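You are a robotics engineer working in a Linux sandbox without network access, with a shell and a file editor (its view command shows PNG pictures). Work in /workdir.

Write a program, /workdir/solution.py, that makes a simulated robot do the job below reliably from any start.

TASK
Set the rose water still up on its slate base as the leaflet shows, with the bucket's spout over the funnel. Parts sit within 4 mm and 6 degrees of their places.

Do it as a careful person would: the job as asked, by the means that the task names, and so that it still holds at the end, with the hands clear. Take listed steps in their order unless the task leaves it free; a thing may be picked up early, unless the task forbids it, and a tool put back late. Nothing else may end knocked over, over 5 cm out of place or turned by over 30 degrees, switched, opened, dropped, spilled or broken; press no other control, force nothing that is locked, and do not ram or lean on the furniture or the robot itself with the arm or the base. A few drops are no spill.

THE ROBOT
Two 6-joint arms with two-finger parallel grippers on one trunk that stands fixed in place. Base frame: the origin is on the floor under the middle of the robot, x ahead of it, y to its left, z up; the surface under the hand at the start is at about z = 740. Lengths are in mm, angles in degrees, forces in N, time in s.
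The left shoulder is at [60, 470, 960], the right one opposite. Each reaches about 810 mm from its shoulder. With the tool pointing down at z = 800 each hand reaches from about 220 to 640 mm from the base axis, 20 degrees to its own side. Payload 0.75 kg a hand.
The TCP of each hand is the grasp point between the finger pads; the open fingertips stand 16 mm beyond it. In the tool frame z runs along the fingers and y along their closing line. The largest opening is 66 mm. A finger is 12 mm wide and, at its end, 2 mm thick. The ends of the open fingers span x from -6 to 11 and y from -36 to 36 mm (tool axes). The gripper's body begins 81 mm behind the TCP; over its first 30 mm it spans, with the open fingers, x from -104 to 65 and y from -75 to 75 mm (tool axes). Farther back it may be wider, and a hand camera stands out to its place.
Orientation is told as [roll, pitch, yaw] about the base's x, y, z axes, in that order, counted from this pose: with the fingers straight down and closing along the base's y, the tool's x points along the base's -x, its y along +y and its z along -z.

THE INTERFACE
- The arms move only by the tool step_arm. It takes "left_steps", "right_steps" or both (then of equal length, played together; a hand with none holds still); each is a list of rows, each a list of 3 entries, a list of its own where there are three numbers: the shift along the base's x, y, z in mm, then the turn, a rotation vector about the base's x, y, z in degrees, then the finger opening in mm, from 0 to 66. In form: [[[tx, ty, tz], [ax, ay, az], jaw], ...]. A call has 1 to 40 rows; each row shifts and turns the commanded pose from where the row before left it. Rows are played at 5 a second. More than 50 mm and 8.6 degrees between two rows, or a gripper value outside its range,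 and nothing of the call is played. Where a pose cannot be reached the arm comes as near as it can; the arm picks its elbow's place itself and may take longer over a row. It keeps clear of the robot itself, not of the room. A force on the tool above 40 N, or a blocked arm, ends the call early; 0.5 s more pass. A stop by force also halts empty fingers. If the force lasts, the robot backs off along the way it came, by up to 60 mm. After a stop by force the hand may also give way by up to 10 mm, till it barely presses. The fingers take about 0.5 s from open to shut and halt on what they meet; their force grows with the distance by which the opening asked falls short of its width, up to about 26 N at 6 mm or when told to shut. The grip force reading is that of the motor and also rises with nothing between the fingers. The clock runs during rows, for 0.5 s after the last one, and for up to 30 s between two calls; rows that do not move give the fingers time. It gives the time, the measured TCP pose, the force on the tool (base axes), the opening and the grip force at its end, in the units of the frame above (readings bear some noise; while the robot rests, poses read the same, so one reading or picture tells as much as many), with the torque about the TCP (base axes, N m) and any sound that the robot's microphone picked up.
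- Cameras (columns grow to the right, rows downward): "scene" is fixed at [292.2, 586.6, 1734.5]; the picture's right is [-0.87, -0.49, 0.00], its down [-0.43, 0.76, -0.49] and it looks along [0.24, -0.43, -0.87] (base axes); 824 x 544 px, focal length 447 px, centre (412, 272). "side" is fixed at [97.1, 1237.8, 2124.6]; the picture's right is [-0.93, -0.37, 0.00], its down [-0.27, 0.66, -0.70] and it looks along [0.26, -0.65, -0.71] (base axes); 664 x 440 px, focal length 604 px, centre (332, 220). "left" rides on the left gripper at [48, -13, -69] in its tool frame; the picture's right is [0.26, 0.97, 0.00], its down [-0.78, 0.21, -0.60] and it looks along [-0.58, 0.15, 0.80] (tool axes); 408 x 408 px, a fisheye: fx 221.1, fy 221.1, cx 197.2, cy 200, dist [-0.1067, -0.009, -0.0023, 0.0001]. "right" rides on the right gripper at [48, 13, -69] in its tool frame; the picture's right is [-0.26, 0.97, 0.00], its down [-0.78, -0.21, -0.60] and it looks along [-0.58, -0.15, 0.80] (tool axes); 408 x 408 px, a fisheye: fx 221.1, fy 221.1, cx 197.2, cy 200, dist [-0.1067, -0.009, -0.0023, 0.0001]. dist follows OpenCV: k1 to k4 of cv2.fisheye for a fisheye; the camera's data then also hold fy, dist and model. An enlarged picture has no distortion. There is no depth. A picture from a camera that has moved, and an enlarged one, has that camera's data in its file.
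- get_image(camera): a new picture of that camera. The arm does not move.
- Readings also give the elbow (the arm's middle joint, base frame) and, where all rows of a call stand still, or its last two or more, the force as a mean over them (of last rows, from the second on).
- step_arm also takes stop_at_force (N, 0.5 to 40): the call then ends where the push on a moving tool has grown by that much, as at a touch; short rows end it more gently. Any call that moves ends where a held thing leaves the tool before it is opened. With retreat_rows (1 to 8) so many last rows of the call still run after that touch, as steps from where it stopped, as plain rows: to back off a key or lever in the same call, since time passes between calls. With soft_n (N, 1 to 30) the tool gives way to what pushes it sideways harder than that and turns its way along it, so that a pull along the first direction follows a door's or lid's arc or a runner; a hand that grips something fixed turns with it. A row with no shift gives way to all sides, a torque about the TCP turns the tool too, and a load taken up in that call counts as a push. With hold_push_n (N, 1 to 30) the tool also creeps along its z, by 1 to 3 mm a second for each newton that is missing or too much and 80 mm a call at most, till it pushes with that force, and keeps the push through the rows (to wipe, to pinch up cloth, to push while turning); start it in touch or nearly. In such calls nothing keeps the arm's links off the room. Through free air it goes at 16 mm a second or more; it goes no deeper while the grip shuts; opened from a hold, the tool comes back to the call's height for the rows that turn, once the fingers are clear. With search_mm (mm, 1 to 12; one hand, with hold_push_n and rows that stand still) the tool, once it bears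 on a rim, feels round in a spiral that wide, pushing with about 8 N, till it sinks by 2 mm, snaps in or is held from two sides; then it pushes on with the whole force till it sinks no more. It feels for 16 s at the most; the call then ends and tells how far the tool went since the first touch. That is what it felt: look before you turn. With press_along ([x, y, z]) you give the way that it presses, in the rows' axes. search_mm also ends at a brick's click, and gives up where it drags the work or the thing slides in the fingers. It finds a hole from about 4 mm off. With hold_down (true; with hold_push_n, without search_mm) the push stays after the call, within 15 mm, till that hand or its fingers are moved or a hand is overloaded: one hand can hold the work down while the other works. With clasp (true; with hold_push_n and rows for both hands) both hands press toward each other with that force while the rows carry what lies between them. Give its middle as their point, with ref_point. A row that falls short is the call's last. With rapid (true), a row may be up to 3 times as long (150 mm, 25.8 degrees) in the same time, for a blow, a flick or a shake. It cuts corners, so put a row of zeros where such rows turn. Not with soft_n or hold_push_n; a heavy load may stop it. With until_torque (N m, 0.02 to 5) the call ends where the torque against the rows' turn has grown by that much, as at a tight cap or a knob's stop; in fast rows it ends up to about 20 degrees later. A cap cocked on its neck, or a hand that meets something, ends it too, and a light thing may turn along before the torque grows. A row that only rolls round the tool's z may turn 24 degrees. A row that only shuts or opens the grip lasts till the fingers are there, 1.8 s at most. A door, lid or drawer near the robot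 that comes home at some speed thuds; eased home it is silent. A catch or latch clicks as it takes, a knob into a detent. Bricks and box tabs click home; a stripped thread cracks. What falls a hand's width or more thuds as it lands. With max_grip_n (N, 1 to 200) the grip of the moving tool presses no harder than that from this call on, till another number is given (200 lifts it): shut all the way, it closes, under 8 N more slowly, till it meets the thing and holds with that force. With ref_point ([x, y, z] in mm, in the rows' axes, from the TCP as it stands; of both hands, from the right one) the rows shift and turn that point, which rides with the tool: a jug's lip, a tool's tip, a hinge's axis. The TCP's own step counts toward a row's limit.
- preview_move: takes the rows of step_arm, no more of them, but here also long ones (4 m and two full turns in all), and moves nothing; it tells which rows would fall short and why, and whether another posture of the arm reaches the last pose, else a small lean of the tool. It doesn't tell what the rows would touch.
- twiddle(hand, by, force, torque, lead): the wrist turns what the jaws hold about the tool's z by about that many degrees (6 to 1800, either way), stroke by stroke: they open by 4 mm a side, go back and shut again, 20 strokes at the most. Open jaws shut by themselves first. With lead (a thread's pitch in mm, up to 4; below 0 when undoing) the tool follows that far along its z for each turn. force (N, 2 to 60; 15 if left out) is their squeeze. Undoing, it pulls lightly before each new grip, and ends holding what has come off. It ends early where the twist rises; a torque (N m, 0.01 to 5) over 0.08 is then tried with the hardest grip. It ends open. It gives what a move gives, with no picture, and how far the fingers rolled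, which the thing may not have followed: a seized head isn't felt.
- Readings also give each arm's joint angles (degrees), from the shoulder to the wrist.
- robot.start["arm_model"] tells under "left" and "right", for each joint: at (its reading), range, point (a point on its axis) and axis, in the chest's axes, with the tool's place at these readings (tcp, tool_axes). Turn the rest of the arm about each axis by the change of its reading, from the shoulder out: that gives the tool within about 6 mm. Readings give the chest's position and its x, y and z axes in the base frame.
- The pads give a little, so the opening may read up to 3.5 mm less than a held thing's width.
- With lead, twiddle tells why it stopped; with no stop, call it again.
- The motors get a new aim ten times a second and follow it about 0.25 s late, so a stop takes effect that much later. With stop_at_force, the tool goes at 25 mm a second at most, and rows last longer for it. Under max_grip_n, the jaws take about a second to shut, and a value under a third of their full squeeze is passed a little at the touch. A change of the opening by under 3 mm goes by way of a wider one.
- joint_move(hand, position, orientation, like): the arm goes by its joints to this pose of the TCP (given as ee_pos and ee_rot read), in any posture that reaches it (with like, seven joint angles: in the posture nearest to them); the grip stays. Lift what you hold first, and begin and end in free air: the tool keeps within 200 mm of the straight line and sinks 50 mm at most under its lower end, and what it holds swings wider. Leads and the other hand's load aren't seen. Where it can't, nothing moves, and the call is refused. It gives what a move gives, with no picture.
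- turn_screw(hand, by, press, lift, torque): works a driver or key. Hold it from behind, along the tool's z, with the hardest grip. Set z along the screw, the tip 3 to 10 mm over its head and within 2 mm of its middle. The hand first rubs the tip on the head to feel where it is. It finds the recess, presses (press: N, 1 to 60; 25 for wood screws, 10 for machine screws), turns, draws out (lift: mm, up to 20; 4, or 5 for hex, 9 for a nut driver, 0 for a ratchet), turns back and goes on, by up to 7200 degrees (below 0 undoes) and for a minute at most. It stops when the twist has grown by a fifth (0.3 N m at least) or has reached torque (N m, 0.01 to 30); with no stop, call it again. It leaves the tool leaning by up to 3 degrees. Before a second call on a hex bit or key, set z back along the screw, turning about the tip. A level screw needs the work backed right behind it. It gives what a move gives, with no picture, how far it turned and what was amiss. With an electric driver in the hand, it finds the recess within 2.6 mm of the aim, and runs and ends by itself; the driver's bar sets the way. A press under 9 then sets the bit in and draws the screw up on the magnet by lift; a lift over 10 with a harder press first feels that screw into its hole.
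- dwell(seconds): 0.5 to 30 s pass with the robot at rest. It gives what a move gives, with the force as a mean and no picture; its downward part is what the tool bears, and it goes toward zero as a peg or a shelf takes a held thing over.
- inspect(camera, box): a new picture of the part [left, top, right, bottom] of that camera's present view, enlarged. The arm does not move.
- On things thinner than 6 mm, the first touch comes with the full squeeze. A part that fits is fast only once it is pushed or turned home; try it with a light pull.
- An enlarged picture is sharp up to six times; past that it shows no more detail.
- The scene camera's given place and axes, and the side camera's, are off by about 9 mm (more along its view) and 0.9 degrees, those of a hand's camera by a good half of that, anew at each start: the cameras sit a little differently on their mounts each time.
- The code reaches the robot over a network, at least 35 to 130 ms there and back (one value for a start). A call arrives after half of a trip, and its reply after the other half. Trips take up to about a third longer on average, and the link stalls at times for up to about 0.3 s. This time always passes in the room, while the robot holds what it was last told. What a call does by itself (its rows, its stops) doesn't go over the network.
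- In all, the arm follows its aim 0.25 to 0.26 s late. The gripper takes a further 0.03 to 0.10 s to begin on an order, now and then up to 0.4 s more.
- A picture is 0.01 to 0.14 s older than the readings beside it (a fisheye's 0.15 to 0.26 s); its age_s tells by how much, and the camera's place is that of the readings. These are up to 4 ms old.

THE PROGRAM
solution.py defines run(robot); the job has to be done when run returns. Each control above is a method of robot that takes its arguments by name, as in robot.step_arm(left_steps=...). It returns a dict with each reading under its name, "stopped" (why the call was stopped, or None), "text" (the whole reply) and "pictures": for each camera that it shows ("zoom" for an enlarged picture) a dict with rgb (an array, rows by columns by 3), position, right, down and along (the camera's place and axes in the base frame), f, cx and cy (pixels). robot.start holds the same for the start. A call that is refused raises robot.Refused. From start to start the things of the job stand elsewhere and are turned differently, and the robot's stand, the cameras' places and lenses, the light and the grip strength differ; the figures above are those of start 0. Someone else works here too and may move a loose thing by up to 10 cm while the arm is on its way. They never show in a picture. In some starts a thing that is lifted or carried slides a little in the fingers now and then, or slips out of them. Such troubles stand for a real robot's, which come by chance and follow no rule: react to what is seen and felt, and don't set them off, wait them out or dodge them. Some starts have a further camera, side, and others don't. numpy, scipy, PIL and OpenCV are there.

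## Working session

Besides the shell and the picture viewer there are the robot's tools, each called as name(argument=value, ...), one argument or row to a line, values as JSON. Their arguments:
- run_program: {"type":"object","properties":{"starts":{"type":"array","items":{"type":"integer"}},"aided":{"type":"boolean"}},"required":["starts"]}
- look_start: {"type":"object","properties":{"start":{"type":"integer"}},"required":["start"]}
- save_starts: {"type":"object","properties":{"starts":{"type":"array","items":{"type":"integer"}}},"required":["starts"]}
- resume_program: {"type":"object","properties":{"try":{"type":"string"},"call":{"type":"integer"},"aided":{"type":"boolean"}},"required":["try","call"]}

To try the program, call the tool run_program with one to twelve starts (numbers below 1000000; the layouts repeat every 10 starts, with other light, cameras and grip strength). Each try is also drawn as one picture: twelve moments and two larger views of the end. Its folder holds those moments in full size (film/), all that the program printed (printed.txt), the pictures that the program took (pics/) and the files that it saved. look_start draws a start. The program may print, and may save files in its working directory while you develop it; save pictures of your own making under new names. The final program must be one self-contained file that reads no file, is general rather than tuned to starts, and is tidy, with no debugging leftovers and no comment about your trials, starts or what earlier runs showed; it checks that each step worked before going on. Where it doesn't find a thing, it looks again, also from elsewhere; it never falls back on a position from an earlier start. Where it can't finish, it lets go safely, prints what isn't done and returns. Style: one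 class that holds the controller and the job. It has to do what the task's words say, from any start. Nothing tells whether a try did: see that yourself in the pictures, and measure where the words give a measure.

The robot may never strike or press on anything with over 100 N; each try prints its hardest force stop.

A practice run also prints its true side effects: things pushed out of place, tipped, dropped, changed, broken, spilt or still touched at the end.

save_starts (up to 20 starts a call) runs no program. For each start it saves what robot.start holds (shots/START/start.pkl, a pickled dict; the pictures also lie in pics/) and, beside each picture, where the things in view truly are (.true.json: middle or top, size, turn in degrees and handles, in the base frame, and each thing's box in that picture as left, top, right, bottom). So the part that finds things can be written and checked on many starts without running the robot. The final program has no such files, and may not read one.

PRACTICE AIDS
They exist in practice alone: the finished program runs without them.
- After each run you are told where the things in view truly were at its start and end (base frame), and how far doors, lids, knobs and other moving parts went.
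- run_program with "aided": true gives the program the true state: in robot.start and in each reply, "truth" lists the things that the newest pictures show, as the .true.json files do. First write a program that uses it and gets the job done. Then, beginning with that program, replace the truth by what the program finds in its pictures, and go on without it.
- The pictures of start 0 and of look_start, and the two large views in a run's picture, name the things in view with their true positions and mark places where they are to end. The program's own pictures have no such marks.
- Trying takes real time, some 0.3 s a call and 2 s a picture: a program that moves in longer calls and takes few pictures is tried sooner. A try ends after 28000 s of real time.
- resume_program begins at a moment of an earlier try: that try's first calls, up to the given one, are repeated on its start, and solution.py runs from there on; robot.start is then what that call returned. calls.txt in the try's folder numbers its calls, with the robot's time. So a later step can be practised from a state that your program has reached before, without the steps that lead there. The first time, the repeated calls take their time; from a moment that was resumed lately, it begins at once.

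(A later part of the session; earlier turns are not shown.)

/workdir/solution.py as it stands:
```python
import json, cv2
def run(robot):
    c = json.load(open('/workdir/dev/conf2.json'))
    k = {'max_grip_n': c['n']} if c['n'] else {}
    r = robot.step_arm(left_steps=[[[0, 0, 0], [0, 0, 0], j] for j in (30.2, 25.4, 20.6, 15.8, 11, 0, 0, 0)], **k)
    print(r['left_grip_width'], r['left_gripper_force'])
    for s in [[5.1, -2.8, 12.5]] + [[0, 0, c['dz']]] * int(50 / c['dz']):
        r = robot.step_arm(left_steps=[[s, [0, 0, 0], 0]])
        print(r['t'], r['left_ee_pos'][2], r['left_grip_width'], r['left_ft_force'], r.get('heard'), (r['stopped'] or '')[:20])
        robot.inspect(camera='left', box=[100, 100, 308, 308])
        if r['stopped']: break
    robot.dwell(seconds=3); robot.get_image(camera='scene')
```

```bash
cd /workdir; cat dev/build.sh; cat dev/wrap.py; cat dev/conf.json; wc -l src/*.py; ls runs | tail -30
```

```text
#!/bin/bash
# usage: build.sh [extra files]  -> dev/lib.py (all src) and solution.py (src + extras)
cd /workdir; cat src/*.py > dev/lib.py; cat dev/lib.py "$@" > solution.py


# ---- dev wrapper
import os, sys, types, pickle, time, json, glob, traceback
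np.set_printoptions(precision=1, suppress=True, linewidth=200)
CONF = json.load(open('/workdir/dev/conf.json'))
START = int(os.getcwd().split('start')[-1])
LOG = open('log.txt', 'w', buffering=1)
T0 = time.time(); REC = open('rec.pkl', 'wb')
def log(*a): print('%4.0f/%3.0f' % (time.time() - T0, time.process_time()), *a, file=LOG)
KINDS = list_kinds(); list_kinds = lambda: KINDS
class Pk(pickle.Pickler):
    def persistent_id(s, o):
        if isinstance(o, Kind): return ('k', KINDS.index(o))
        if isinstance(o, Shape): return ('s', [k.shape for k in KINDS].index(o))
        if isinstance(o, Spy): return ('r', 0)
class Upk(pickle.Unpickler):
    def persistent_load(s, p): return KINDS[p[1]] if p[0] == 'k' else KINDS[p[1]].shape if p[0] == 's' else s.robot
    def find_class(s, m, n): return globals()[n] if n in globals() and not m.startswith(('numpy', 'scipy')) else super().find_class(m, n)
class Spy:
    def __init__(s, r): s.r, s.start, s.Refused, s.n = r, r.start, r.Refused, 0
    def __getattr__(s, name):
        def call(**k):
            s.n += 1
            try: rep = getattr(s.r, name)(**k)
            except s.Refused as e: log('REFUSED', name, e); raise
            REC.write(pickle.dumps((s.n, name, k, {a: ({c: {x: y for x, y in p.items() if x != 'rgb'} for c, p in b.items()} if a == 'pictures' else b) for a, b in rep.items() if a != 'text'}))); REC.flush()
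            if name in ('step_arm', 'joint_move'):
                h = k.get('hand') or ('left' if 'left_steps' in k else 'right'); rows = k.get(h + '_steps', [])
                log(f'#{s.n} {h[0]} rows {len(rows)} pos', np.array(rep[h + '_ee_pos']), 'F', np.array(rep[h + '_ft_force']), 'w', rep[h + '_grip_width'], rep['stopped'] or '', [l for l in rep.get('text', '').split('\n') if 'ound' in l or 'heard' in l] or '')
            return rep
        return call
CUR = dict(pic=None, im=None, name='', line='')
def flush_pic():
    if CUR['im'] is not None: cv2.imwrite(f"ov/{CUR['name']}.jpg", CUR['im']); log('  ' + CUR['name'], CUR['line'])
    CUR.update(pic=None, im=None, line='')
def mark(pic, fit, ok):
    if CUR['pic'] is not pic:
        flush_pic(); CUR.update(pic=pic, im=pic.rgb[:, :, ::-1].copy(), name=pic.tag)
    if fit is not None and hasattr(fit, 'outline'):
        for a, b in fit.outline.pixels.astype(int):
            if 0 <= a < pic.size[0] and 0 <= b < pic.size[1]: CUR['im'][b, a] = (0, 255, 0) if ok else (0, 0, 255)
_track, _fingers, _near, _take, _surprise, LAST = Scene.track, Scene.find_fingers, fit_near, Scene.take_in, Filter.surprise, {}
def fit_near(*a):
    LAST['fit'] = _near(*a); return LAST['fit']
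def surprise(s, *a):
    x = _surprise(s, *a); LAST.setdefault('x', x); return x
def take_in(s, t, pic, fit):
    LAST.pop('x', 0); ok = _take(s, t, pic, fit); fit.surprise = LAST['x']
    if ok: t.quality = fit.quality
    return ok
Filter.surprise, Scene.take_in = surprise, take_in
def track(s, pic, t, *a):
    LAST['fit'] = None; was = t.centre; ok = _track(s, pic, t, *a); f = LAST['fit']
    mark(pic, f, ok)
    if f is not None: CUR['line'] += ' | %s %s q%.2f s%.2f' % (t.name[:7], {True: '+', False: '-', None: '?'}[ok], f.quality, f.share) + (' x%.0f d%.1f' % (f.surprise, norm(t.centre - was)) if hasattr(f, 'surprise') else '')
    return ok
def fingers(s, pic, arm):
    ok = _fingers(s, pic, arm); f = LAST['fit']; mark(pic, f, ok); CUR['line'] += ' fingers q%.2f cam %s' % (f.quality, arm.camera.local[:3, 3]); return ok
Scene.track, Scene.find_fingers = track, fingers
def _init(s, text): Exception.__init__(s, text); flush_pic(); log('>> TROUBLE', text)
Trouble.__init__ = _init
_disc = Scene.discover
def discover(s, pics, things, level, bar):
    for t in _disc(s, pics, things, level, bar):
        text = f'found {t.name} L{level} {t.centre} tilt {np.degrees(np.arccos(t.pose[2, 2])):.0f} q{t.quality:.2f}'
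        yield t
        flush_pic(); log('>>', text, '->', t.known, '%.2f' % t.quality)
Scene.discover = discover
def dkey(n):
    if 'board' in n: return n.replace(' parts', '')
    return next(k for k in ('slate', 'stand', 'pot', 'burner', 'wick holder', 'sieve', 'column', 'basket', 'dome', 'bottle', 'funnel', 'pillar', 'bucket', 'coil', 'pipe', '') if k in n)
class Dev(StillBuilder):
    def trace(s, text): flush_pic(); log('>>', text)
    def photograph(s, name, box, patch=None):
        p = super().photograph(name, box, patch); p.tag = '%04d_%s' % (s.robot.n, name); return p
    def save(s, tag):
        with open(f'ck_{tag}.pkl', 'wb') as f: Pk(f).dump((s.robot.n, s.__dict__))
        s.trace(f'CHECKPOINT {tag} call {s.robot.n}')
    def report(s):
        tr = {dkey(t['name']): t for f in glob.glob(f'/workdir/shots/{START % 10}/pics/*.true.json') for t in json.load(open(f))['things']}; out = []
        for n, t in s.scene.things.items():
            if not t.known: out.append(n + ' MISSING'); continue
            if n not in tr: log(n, t.centre); continue
            P = apply(t.pose, t.shape.point); e = (P.min(0) + P.max(0)) / 2 - tr[n]['centre'] if tr[n]['tilt'] > 2 else t.centre - tr[n]['centre']
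            tilt = np.degrees(np.arccos(t.pose[2, 2])); log(n, e, 'tilt %.0f/%.0f' % (tilt, tr[n]['tilt']))
            if norm(e) > 22 or abs(tilt - tr[n]['tilt']) > 6: out.append('%s %s t%.0f/%.0f' % (n, e, tilt, tr[n]['tilt']))
        print('survey %.0fs cpu %.0f' % (time.time() - T0, time.process_time()), out)
    def survey(s):
        if not getattr(s, 'surveyed', False): super().survey(); s.surveyed = True; s.report()
    def install(s, t):
        tag = t.name.split()[0]; k = s.__dict__.setdefault('cks', Counter()); k[tag] += 1
        s.save(tag + (str(k[tag]) if k[tag] > 1 else ''))
        if t.name == CONF.get('stop') or time.time() - T0 > CONF.get('limit', 1e9): raise KeyError('dev stop')
        super().install(t)
    def look_at_seat(s, name, t, *a):
        seen = super().look_at_seat(name, t, *a); o = s.scene.offset(t, s.scene.seat(t)); w = sys._getframe(1).f_locals.get('wanted')
        s.trace(('check' if a else f'wanted {w:.1f}' if w is not None else 'far') + f' aside {o[0]:.1f} height {o[1]:.1f} lean {o[2] / DEG:.1f} seen {seen}'); return seen
    def check_still(s):
        super().check_still(); s.trace('STILL ' + ' '.join('%s %.1f/%.1f/%.1f' % (t.name[:4], *(np.array(s.scene.offset(t, s.scene.seat(t))) * [1, 1, 1 / DEG])) for t in s.scene.parts if t.seated))
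    def pick(s, t, arm, grip, tool):
        s.trace(f'PICK {t.name} {arm.name} width {grip.width} tilt {grip.tilt / DEG:.0f} cost {grip.cost:.1f} at {t.centre} q {arm.solve(tool[None])[0] / DEG}')
        super().pick(t, arm, grip, tool)
        own = inverse(tool) @ s.planned; d = twist_between(own, t.local, apply(own, grip.site[:3, 3]))
        s.trace(f'in hand: shift {d[:3]} turn {d[3:] / DEG} width {arm.opening}')
_plan = Planner.next_move
def plan(s, t):
    r = _plan(s, t); Dev.planned = r and r[0].pose.copy(); log('planned', t.name, 'NOTHING' if r is None else (r[0].name, None if r[4] is None else r[4][:3, 3])); return r
Planner.next_move = plan
_ends = Scene.check_ends
def ends(s, pic, t, fit):
    was = t.pose; _ends(s, pic, t, fit); log('ends', t.name, 'q%.2f other %.2f' % (fit.quality, LAST['fit'].quality), 'FLIPPED' * int(was[:3, 2] @ t.pose[:3, 2] < 0)); LAST['fit'] = fit
Scene.check_ends = ends
def patch(b):
    b.planner.__dict__.setdefault('open', set())
    for t in b.scene.things.values(): t.__dict__.setdefault('hints', []); t.__dict__.setdefault('tried', [])
def run(robot):
    os.makedirs('ov', exist_ok=True); robot = Spy(robot)
    m = types.ModuleType(__name__); m.__dict__.update(globals()); sys.modules[__name__] = m
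    if CONF.get('resume'):
        u = Upk(open(CONF['resume'] if isinstance(CONF['resume'], str) else CONF['resume'][str(START)], 'rb')); u.robot = robot; robot.n, d = u.load(); b = Dev.__new__(Dev); b.__dict__ = d
        patch(b)
    else: b = Dev(robot); pickle.dump(robot.start, open('start.pkl', 'wb'))
    try: b.run()
    except Exception: traceback.print_exc(limit=-3)
    flush_pic(); print('end %.0fs cpu %.0f calls %d seated' % (time.time() - T0, time.process_time(), robot.n), sum(t.seated for t in b.scene.parts))
{"limit":3300}
   316 src/a_geometry.py
   141 src/b_things.py
   270 src/c_estimate.py
   226 src/d_vision.py
   366 src/e_scene.py
   320 src/f_plan.py
   515 src/g_job.py
  2154 total
013_start50
013_start52
013_start53
013_start54
013_start55
013_start57
014_start50
015_start61
015_start62
015_start64
015_start66
015_start68
015_start69
016_start71
016_start72
016_start73
016_start74
016_start76
016_start77
017_start80
017_start81
017_start82
017_start83
017_start84
017_start85
017_start86
017_start87
017_start88
017_start89
018_start89
```

```bash
cd /workdir; dev/build.sh dev/wrap.py; awk 'length>120' src/*.py; cat src/g_job.py
```

```text
# ------------------------------------------------------------------------- job

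WHOLE_TABLE = [((570, 0), (310, 620))]
TILES = [((x, y), (135, 225)) for x in (395, 660) for y in (-445, 0, 445)]
TRIES = 9


class Trouble(Exception):
    """A step did not work."""


class StillBuilder:
    """Holds the robot's controls and builds the still with them."""

    def __init__(self, robot):
        self.robot, self.scene = robot, Scene(robot.start)
        self.planner = Planner(self.scene)
        self.rests = {arm: self.planner.rest_posture(arm) for arm in self.scene.arms}
        self.places = grid_of(range(300, 780, 40), range(-640, 641, 40), TABLE + 25)
        self.unseen = np.ones(len(self.places))

    def call(self, control, **arguments):
        """Uses one of the robot's controls; a refusal is a trouble like any other."""
        try:
            return control(**arguments)
        except self.robot.Refused as refusal:
            raise Trouble(f"a call was refused: {refusal}") from refusal

    # -- moving

    def take_readings(self, reply):
        for arm in self.scene.arms:
            arm.read(reply)

    def anchor(self, arm):
        """Gives the motors a known aim, where the arm now is."""
        aim = arm.aim_for(arm.joints)
        pose, s = arm.shoulder @ links(aim[None])[2][0], arm.side
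        with suppress(Trouble):
            self.take_readings(self.call(
                self.robot.joint_move, hand=arm.name, position=pose[:3, 3].tolist(),
                orientation=Rotation.from_matrix(pose[:3, :3] @ DOWN).as_euler("xyz", degrees=True).tolist(),
                like=np.insert(aim / DEG * [-s, 1, 1, -s, 1, -s], 2, 0).tolist()))
            arm.aim, arm.adrift = aim, False

    def play(self, arm, aims, jaws):
        """Sends the motors through the aims, one to a row."""
        poses, rows = links(np.vstack([arm.aim, aims]))[2], []
        for a, b, jaw in zip(poses, poses[1:], jaws):
            twist = twist_between(a, b, a[:3, 3])
            parts = int(max(norm(twist[:3]) / 48, norm(twist[3:]) / (8.4 * DEG))) + 1
            rows += [[(twist[:3] / parts).tolist(), (twist[3:] / parts / DEG).tolist(), float(jaw)]] * parts
        arm.aim, arm.jaw = aims[-1], jaws[-1]
        for first in range(0, len(rows), 40):
            try:
                reply = self.call(self.robot.step_arm, **{arm.name + "_steps": rows[first:first + 40]})
                self.take_readings(reply)
                if reply["stopped"]:
                    raise Trouble(f"the {arm.name} arm {reply['stopped']}")
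            except Trouble:
                arm.aim, arm.adrift = arm.aim_for(arm.joints), True
                raise

    def follow(self, arm, legs, pace, free):
        """Moves along legs, each a run of postures, easing in and out; in `free` air it learns from the miss."""
        aims = []
        for leg in legs:
            steps = np.diff(links(leg)[2][:, :3, 3], axis=0)
            rows = 1.57 * len(steps) * max(norm(steps).max() / pace, norm(np.diff(leg, axis=0)).max() / (9 * DEG))
            way = np.clip((leg[-1] - leg[len(leg) // 2]) / (.07 * DEG), -1, 1)
            for place in (1 - np.cos(np.linspace(0, np.pi, int(rows) + 4)[1:])) / 2 * len(steps):
                joints = np.array([np.interp(place, range(len(leg)), angles) for angles in leg.T])
                aims.append(arm.aim_for(joints, way))
        self.play(arm, aims + aims[-1:] * 2, [arm.jaw] * (len(aims) + 2))
        sent, reached = links(np.array([legs[-1][-1], arm.joints]))[2]
        miss = twist_between(sent, reached, sent[:3, 3])
        if norm(miss[:3]) > 18 or norm(miss[3:]) > 4 * DEG:
            arm.adrift = True
        elif free:
            lesson = .35 * np.clip(legs[-1][-1] - arm.joints, -DEG, DEG)
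            arm.bias = np.clip(arm.bias + lesson, -2 * DEG, 2 * DEG)

    def reach(self, arm, pose, pace=14, free=True):
        """Takes the hand straight to a pose near by."""
        start = arm.tool.pose
        twist = twist_between(start, pose, start[:3, 3])
        leg = arm.solve(np.array([nudge(start, share * twist, start[:3, 3]) for share in np.linspace(0, 1, 7)]))
        if not in_range(leg[1:], -4 * DEG).all() or np.abs(np.diff(leg, axis=0)).max() > 25 * DEG:
            raise Trouble(f"a place is beyond the {arm.name} arm's reach")
        self.follow(arm, [leg], pace, free)

    def travel(self, arm, joints, opening=None):
        """Takes the arm to a posture by a way that is clear."""
        if arm.adrift:
            self.anchor(arm)
        arm.jaw = arm.jaw if opening is None else opening
        for berth, tipping in ((14, 35), (10, 70), (4, 180), (1, 180)):
            path = self.planner.route(arm, joints, round(arm.grip.width if arm.held else arm.jaw), berth, tipping * DEG)
            if path is not None:
                break
        else:
            raise Trouble(f"no clear way was found for the {arm.name} arm")
        self.follow(arm, [np.linspace(a, b, 7) for a, b in zip(path, path[1:])], 32 if arm.held else 44, True)
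        if arm.adrift and np.abs(joints - arm.joints).max() < 10 * DEG:
            self.anchor(arm)
            self.follow(arm, [np.linspace(arm.joints, joints, 7)], 14, True)
        if arm.adrift:
            raise Trouble(f"the {arm.name} arm did not get where it was sent")

    def park(self, arm):
        if np.abs(self.rests[arm] - arm.joints).max() > 8 * DEG:
            self.travel(arm, self.rests[arm])

    def work_jaws(self, arm, openings):
        self.play(arm, [arm.aim] * len(openings), openings)

    # -- looking

    def photograph(self, name, box, patch=None):
        reply = self.call(self.robot.inspect, camera=name, box=box)
        return Picture(reply["pictures"]["zoom"], self.scene.cameras[name], patch)

    def look(self, name, things, points, slack=2.0, bar=GOOD_FIT):
        """Looks at the points with a camera, and there for each of the things; gives what `track` tells."""
        scene, box = self.scene, None
        if len(points):
            doubt = scene.doubt(things[0], scene.cameras[name], points.mean(0))
            box = scene.window(name, points, 6 + 2 * slack + 2 * doubt)
        if box is None:
            return [None] * len(things)
        picture = self.photograph(name, box)
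        slacks = [slack] + [slack if thing.kind.on and not thing.seated else .4 for thing in things[1:]]
        return [scene.track(picture, thing, own, bar) for thing, own in zip(things, slacks)]

    def look_at(self, name, thing, others=(), slack=2.0, bar=GOOD_FIT):
        """Whether a camera sees the thing about where it is believed; it also takes in the others."""
        return self.look(name, [thing, *others], self.scene.in_sight(name, thing), slack, bar)[0]

    def look_at_seat(self, name, thing, slack=1.0):
        """Looks at a thing and at its sockets together; tells which of them were seen."""
        scene, supports = self.scene, self.scene.supports(thing)
        spots = [scene.in_sight(name, one) for one in [thing, *supports]]
        if name in scene.fixed and len(spots[0]) < .15 * len(thing.kind.skin):
            return [None] * len(spots)
        spots[1:] = [points[norm(points - socket) < 75] for points, socket in zip(spots[1:], scene.sockets(thing))]
        others = [one for one in scene.known([thing, *supports]) if one.seated or one.name == "slate"]
        return self.look(name, [thing, *supports, *others], np.vstack(spots), slack)[:len(spots)]

    def calibrate_fingers(self, arm, opening):
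        """Looks at the hand's own fingertips at an opening."""
        if abs(arm.opening - opening) > 3:
            self.work_jaws(arm, [opening] * 4)
        tips = finger_shape(round(arm.opening)).point
        box = self.scene.window(arm.name, apply(arm.tool.pose, tips[tips[:, 2] > -20]), 9)
        return self.scene.find_fingers(self.photograph(arm.name, box), arm)

    # -- finding

    def scout(self, name, patches, things, bar, levels=(0, 0, 1, 2)):
        """Searches patches of the table, each a middle and two half sizes, for things not yet known."""
        scene, pictures = self.scene, []
        for patch in patches:
            (x, y), (deep, wide) = patch
            marks = [grid_of(np.linspace(x - deep, x + deep, 7), np.linspace(y - wide, y + wide, 7), z)
                     for z in (TABLE, TABLE + 90)]
            box = scene.window(name, np.vstack(marks), 40)
            pictures += [self.photograph(name, box, patch)] if box else []
        for picture in pictures:
            for thing in scene.known():
                if np.all(np.abs(thing.centre[:2] - picture.patch[0]) < np.add(picture.patch[1], thing.shape.radius)):
                    scene.track(picture, thing)
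        for level in levels:
            for thing in scene.discover(pictures, things, level, bar - .06):
                thing.known = not thing.kind.on or bool(self.look_at(name, thing, slack=3, bar=bar - .05))
        for picture in pictures if any(thing.kind.on for thing in things) else ():
            places = apply(inverse(picture.camera.pose), self.places)
            within = np.all(np.abs(self.places[:, :2] - picture.patch[0]) <= picture.patch[1], 1)
            self.unseen[within & picture.shows(places) & ~scene.screen_of(picture, None)(places)] *= .3
        for thing in things:
            for hint in thing.hints if name in scene.fixed and not thing.known else ():
                self.unseen[np.argmin(norm(self.places - hint))] += 3
            thing.hints.clear()

    def scout_from_afar(self, things, patches, levels=(0, 0, 1, 2)):
        """Searches with the fixed cameras, the arms out of their way."""
        for name in self.scene.fixed:
            if not all(thing.known for thing in things):
                for arm in self.scene.arms:
                    self.park(arm)
                self.scout(name, patches, things, GOOD_FIND, levels)

    def view(self, arm, points, distance, but=()):
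        """Takes a hand to where its camera sees the points."""
        self.park(self.scene.other(arm))
        joints = self.planner.viewpoint(arm, points, distance, but)
        if joints is None:
            raise Trouble(f"the {arm.name} hand has no view of a place")
        self.travel(arm, joints, OPEN)

    def look_closely(self, thing):
        """Looks at a thing and its neighbours with the nearer hand's camera, from a new side."""
        arm = self.scene.arms[int(thing.centre[1] < 0)]
        with suppress(Trouble):
            self.view(arm, apply(thing.pose, thing.kind.skin), 230, [thing])
            if self.look_at(arm.name, thing, self.neighbours(thing), slack=4) is False:
                thing.known = False

    def scout_by_hand(self, things, rounds):
        """Looks with the hands' cameras where the things are likeliest to be, till all are found."""
        near = np.maximum(1 - (cdist(self.places, self.places) / 150) ** 4, 0)
        for number in range(rounds):
            if all(thing.known for thing in things):
                return
            odds = self.unseen * np.where(self.planner.out_of_the_way(self.places), .03, 1)
            best = np.argmax(near @ odds)
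            around = near[best] > .3
            points = self.places[around & (odds >= .4 * odds[around].max())]
            arm = self.scene.arms[int(points[:, 1].mean() < 0)]
            with suppress(Trouble):
                self.view(arm, points, 360)
                bar = GOOD_FIND - .06 * (number >= rounds / 2)
                for group, half in (([thing for thing in things if not thing.kind.on], 330), (things, 135)):
                    if not all(thing.known for thing in group):
                        self.scout(arm.name, [(self.places[best, :2], (half, half))], group, bar)
            self.unseen[around] *= .6

    def survey(self):
        """Finds the furniture and the parts, and learns how the cameras and the arms' readings err."""
        scene, slate = self.scene, self.scene.things["slate"]
        self.scout_from_afar([thing for thing in scene.things.values() if not thing.kind.on], WHOLE_TABLE, (0, 0))
        self.scout_from_afar(scene.parts, TILES, (0, 0, 1))
        self.scout_from_afar(scene.parts, TILES, (1, 2))
        self.scout_by_hand([slate], 10)
        if not slate.known:
            raise Trouble("the slate was not found")
        for arm in reversed(scene.arms):
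            for opening, aside in ((OPEN, 300), (24, 0), (OPEN, 0)):
                points = slate.centre + EY * aside * arm.side + grid_of((-130, 0, 130), (-130, 0, 130), 0)
                with suppress(Trouble):
                    self.view(arm, points, 330, [slate])
                    self.calibrate_fingers(arm, opening)
                    self.look(arm.name, scene.known(), points, 3)
        self.scout_by_hand(list(scene.things.values()), 16)
        self.planner.floor = TABLE

    def search(self, thing, rounds):
        """Finds a thing again: in its seat, near where it was last believed, or anywhere."""
        scene, last = self.scene, thing.centre
        self.unseen = .02 + np.exp(-.5 * (norm((self.places - last)[:, :2]) / 110) ** 2)
        for arm in scene.arms:
            self.park(arm)
        if thing.kind.on and all(one.seated or not one.kind.on for one in scene.supports(thing)):
            pose = thing.pose
            thing.put(scene.seat(thing), spread(1.5, 2), scene.supports(thing)[0])
            if any(self.look_at(name, thing, bar=GOOD_FIND) for name in scene.fixed):
                return
            thing.put(pose, spread(50, 30))
            thing.known = False
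        self.scout_from_afar([thing], [(last[:2], (150, 190))] if thing.kind.on else WHOLE_TABLE)
        self.scout_by_hand([thing], min(rounds, 2))
        self.scout_from_afar([thing], TILES)
        self.scout_by_hand([thing], rounds)

    def review(self, wanted):
        """Looks whether the loose things still stand where they are believed, and finds those that do not."""
        scene, lost = self.scene, [wanted]
        for side in (1, -1):
            loose = [thing for thing in scene.known() if not thing.seated and thing.kind.rough < .5
                     and side * thing.centre[1] > 0]
            points = [apply(thing.pose, thing.kind.skin) for thing in loose]
            for thing, seen in zip(loose, self.look("scene", loose, np.vstack(points)) if loose else ()):
                if seen is False and not any(self.look_at(name, thing, slack=4) for name in scene.fixed):
                    thing.known = False
                    lost.insert(0, thing)
        for thing in lost:
            if not thing.known:
                self.search(thing, 14)
        for name in scene.fixed if wanted.known and wanted.kind.keyed else ():
            self.look_at(name, wanted)
        for _ in range(3):
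            if wanted.known and wanted.kind.detail and not wanted.turn_seen:
                self.look_closely(wanted)

    # -- handling

    def neighbours(self, thing):
        return [other for other in self.scene.known([thing]) if other.kind.rough < 1
                and other.shape.distance(apply(inverse(other.pose), thing.centre[None]))[0] < 90]

    def pick(self, thing, arm, grip, tool):
        """Looks at the thing on the way in, pinches it and lifts it."""
        scene, planner, own, axis = self.scene, self.planner, inverse(thing.pose) @ tool, thing.pose[:3, 2]
        self.park(scene.other(arm))
        starts = arm.solve(np.array([grip.backed(tool, back) for back in (95, 70, BACK)]))
        usable = in_range(starts) & (planner.room(arm, starts, grip.opening) > 3) | [False, False, True]
        self.travel(arm, starts[np.argmax(usable)], grip.opening)
        for back in (32, 12):
            if not (self.look_at(arm.name, thing, self.neighbours(thing)) or self.look_at(arm.name, thing, slack=8)):
                thing.known = False
                raise Trouble(f"the {thing.name} is not where it was")
            now = thing.pose @ own
            moved = norm(now[:3, 3] - tool[:3, 3]) > 25 or thing.pose[:3, 2] @ axis < .8
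            if moved or np.isinf(planner.rate(arm, now[None], grip, thing, LIFT, 1.5)):
                raise Trouble(f"the {thing.name} needs another grip")
            self.reach(arm, grip.backed(now, back))
        for back, limits in ((12, (2.5, 1.8, 5)), (0, (2.2, 4, 2.2))):
            for _ in range(4):
                goal = grip.backed(thing.pose @ own, back)
                if np.all(np.abs(apply(inverse(goal), arm.tool.pose[:3, 3])) < limits):
                    break
                self.reach(arm, goal, 8, back > 0)
        self.work_jaws(arm, list(np.linspace(grip.opening, max(grip.width - 8, 0), 6)[1:]) + [0] * 3)
        thing.tried.append(tool)
        if not -5 < arm.opening - grip.width < 2.5:
            thing.loosen(spread(4, 6))
            raise Trouble(f"the fingers did not close squarely on the {thing.name}")
        arm.held, arm.grip, arm.origin, thing.seated = thing, grip, thing.pose, False
        in_socket = scene.offset(thing, scene.seat(thing))[0] < 15
        scene.note_pinched(thing, arm)
        self.reach(arm, shift(EZ * (thing.kind.depth + HOVER if in_socket else LIFT)) @ arm.tool.pose, 10)
        self.find_in_hand(arm)

    def feel_grip(self, arm):
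        """Makes sure that the thing is still between the fingers."""
        thing = arm.held
        if arm.opening < arm.grip.width - 6 and not self.look_at(arm.name, thing, slack=4):
            arm.held, thing.known = None, False
            thing.hand_to(None, spread(1, 1))
            raise Trouble(f"the {thing.name} left the fingers")

    def find_in_hand(self, arm):
        """Sees how the thing lies in the fingers; it may have slid, or swung about their closing line."""
        thing, tool = arm.held, arm.tool.pose
        self.feel_grip(arm)
        if self.look_at(arm.name, thing, slack=1.5):
            return
        pivot, pose, axes = apply(thing.pose, arm.grip.site[:3, 3]), thing.pose, both(tool[:3, :3])
        for angle in (0, 15, -15, 35, -35, 55, -55, 80, -80):
            swung = nudge(pose, np.r_[0, 0, 0, tool[:3, 1] * angle * DEG], pivot)
            thing.put(swung, axes @ spread((4, 1, 4), (2, 8, 2)) @ axes.T, arm.tool, arm.tool)
            if self.look_at(arm.name, thing, bar=GOOD_FIND - .05):
                return
        thing.put(pose, axes @ spread((3, 1, 3), (2, 6, 2)) @ axes.T, arm.tool, arm.tool)
        if not any(self.look_at(name, thing, slack=3) for name in self.scene.fixed):
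            raise Trouble(f"the {thing.name} was not seen in the hand")

    def let_go(self, arm):
        """Opens the fingers gently and draws the hand back along them."""
        thing, opening = arm.held, arm.grip.opening
        self.work_jaws(arm, list(np.linspace(max(arm.opening - 3, 0), opening, 5)) + [opening])
        arm.held = None
        thing.hand_to(None, spread(1.5, 2))
        self.reach(arm, arm.grip.backed(arm.tool.pose, BACK))

    def set_down(self, arm, pose):
        """Stands the held thing on a free spot."""
        thing, spin = arm.held, self.planner.choose_turn(arm, pose, HOVER)
        if spin is None:
            raise Trouble(f"the {thing.name} cannot be set down as it lies in the hand")
        self.travel(arm, arm.solve((shift(EZ * HOVER) @ pose @ spin @ inverse(thing.local))[None])[0])
        for height in (6, 0, -.5, -1.5):
            if height > -1:
                self.find_in_hand(arm)
            self.reach(arm, shift(EZ * height) @ pose @ spin @ inverse(thing.local), 8, height > 0)
            if self.scene.offset(thing, pose)[1] < .8:
                break
        self.let_go(arm)
        thing.tried.clear()
        if not self.look_at(arm.name, thing, slack=3):
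            thing.known = False

    def insert(self, arm):
        """Lowers the held thing into its socket in small steps, each checked by eye."""
        scene, thing = self.scene, arm.held
        depth = thing.kind.depth
        spin = self.planner.choose_turn(arm, scene.seat(thing), depth + HOVER)
        if spin is None:
            raise Trouble(f"the {thing.name} cannot be put in as it lies in the hand")

        def hand_at(height):
            return shift(EZ * height) @ scene.seat(thing) @ spin @ inverse(thing.local)

        self.travel(arm, arm.solve(hand_at(depth + HOVER)[None])[0])
        for support in scene.supports(thing):
            support.loosen(spread((.4, .4, .02), (.02, .02, .1)))
        wanted, height = depth + HOVER, np.inf
        for _ in range(24):
            self.feel_grip(arm)
            seen = self.look_at_seat(arm.name, thing)
            if not seen[0] and wanted > depth:
                self.find_in_hand(arm)
            if wanted > depth and (wanted > depth + 10 or not all(seen)):
                views = [seen] + [self.look_at_seat(name, thing) for name in scene.fixed]
                if any(sights.count(False) > 1 and not any(sights) for sights in list(zip(*views))[1:]):
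                    raise Trouble(f"the place for the {thing.name} is not where it was")
            before, (aside, height, lean) = height, scene.offset(thing, scene.seat(thing))
            inside = height < depth - 3 and aside < 3.5
            if lean > 20 * DEG:
                raise Trouble(f"the {thing.name} has turned in the fingers")
            if aside < 3.5 and height < (3.2 if wanted < -5 else 1.5):
                return self.let_go(arm)
            if wanted < depth and (height > before - 1 or not inside):
                wanted = wanted - 5 if height - wanted < 11 and aside < 2.5 + inside else depth + 5
            elif inside:
                wanted = max(height - 22, min(wanted, 2) - 4)
            else:
                wanted = depth + 5 if height > depth + 9 or aside > 1.8 else depth - 7
            self.reach(arm, hand_at(wanted), 8, wanted > depth)
        raise Trouble(f"the {thing.name} does not go in")

    def check_seated(self, thing, cameras):
        """Whether the thing is seen to stand in its place."""
        scene = self.scene
        seen = [self.look_at_seat(name, thing, 2.5)[0] for name in cameras]
        if not any(seen):
            thing.known = False
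        elif scene.is_home(thing):
            scene.note_seated(thing)
        return thing.seated

    def stow(self, arm):
        """Gets rid of the held thing gently: on a free spot, or else where it was taken from."""
        scene, thing = self.scene, arm.held
        aside, height, _ = scene.offset(thing, scene.seat(thing))
        if aside < 25 and height < thing.kind.depth + HOVER - 5:
            with suppress(Trouble):
                self.reach(arm, shift(EZ * (thing.kind.depth + HOVER - height)) @ arm.tool.pose, 8)
        for spot in [*self.planner.free_spots(thing), arm.origin]:
            if arm.held:
                with suppress(Trouble):
                    self.set_down(arm, spot)

    def recover(self):
        """Leaves both hands empty and clear after a step has gone wrong."""
        for arm in self.scene.arms:
            with suppress(Trouble):
                if arm.held:
                    self.feel_grip(arm)
                    self.stow(arm)
            with suppress(Trouble):
                if arm.held:
                    self.let_go(arm)
                elif self.planner.room(arm, arm.joints[None], round(arm.opening))[0] < 3:
                    self.work_jaws(arm, [max(arm.jaw, min(OPEN, arm.opening + 14))] * 4)
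                    self.reach(arm, arm.tool.pose @ shift(-EZ * BACK))

    def check_still(self):
        """Looks with the arms out of the way whether the slate and the parts on it are still in their places."""
        scene, slate = self.scene, self.scene.things["slate"]
        for arm in scene.arms:
            self.park(arm)
        for thing in [slate] + [part for part in scene.parts if part.seated]:
            if thing is slate or all(one.seated or one is slate for one in scene.supports(thing)):
                seen = [self.look_at(name, thing, slack=1.5) for name in scene.fixed]
                if False in seen and not any(seen):
                    self.look_closely(thing)
                if thing is slate and not thing.known:
                    self.search(slate, 6)
                if thing is slate or thing.known and scene.is_home(thing):
                    continue
            thing.seated = False
            thing.hand_to(None, spread(1, 1))

    def install(self, thing):
        """Makes one move toward having a part in its place."""
        scene = self.scene
        self.review(thing)
        if not thing.known:
            raise Trouble(f"the {thing.name} was not found")
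        if scene.offset(thing, scene.seat(thing))[0] < 4 and self.check_seated(thing, scene.fixed):
            return
        move = self.planner.next_move(thing)
        if move is None:
            self.look_closely(thing)
            raise Trouble(f"no grip takes the {thing.name} to its place")
        part, arm, grip, tool, stopover = move
        self.pick(part, arm, grip, tool)
        if stopover is None:
            self.insert(arm)
            self.check_seated(thing, [arm.name] + scene.fixed)
        else:
            self.set_down(arm, stopover)

    def assemble(self):
        """Takes the first part that is not in its place, again and again, till a last look finds none."""
        tries = Counter()
        while todo := [part for part in self.scene.parts if not part.seated]:
            tries[todo[0]] += 1
            if tries[todo[0]] > TRIES:
                return
            try:
                self.install(todo[0])
                if todo[0].seated and len(todo) == 1:
                    self.check_still()
            except Trouble as trouble:
                print(trouble)
                self.recover()
                with suppress(Trouble):
                    self.check_still()

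    def run(self):
        """Finds everything, then puts the parts together in the leaflet's order."""
        try:
            self.survey()
            self.assemble()
        except Trouble as trouble:
            print(trouble)
            self.recover()
        for arm in self.scene.arms:
            with suppress(Trouble):
                self.park(arm)
        missing = [part.name for part in self.scene.parts if not part.seated]
        print("Not in place: " + ", ".join(missing) if missing else "The still is set up.")
```

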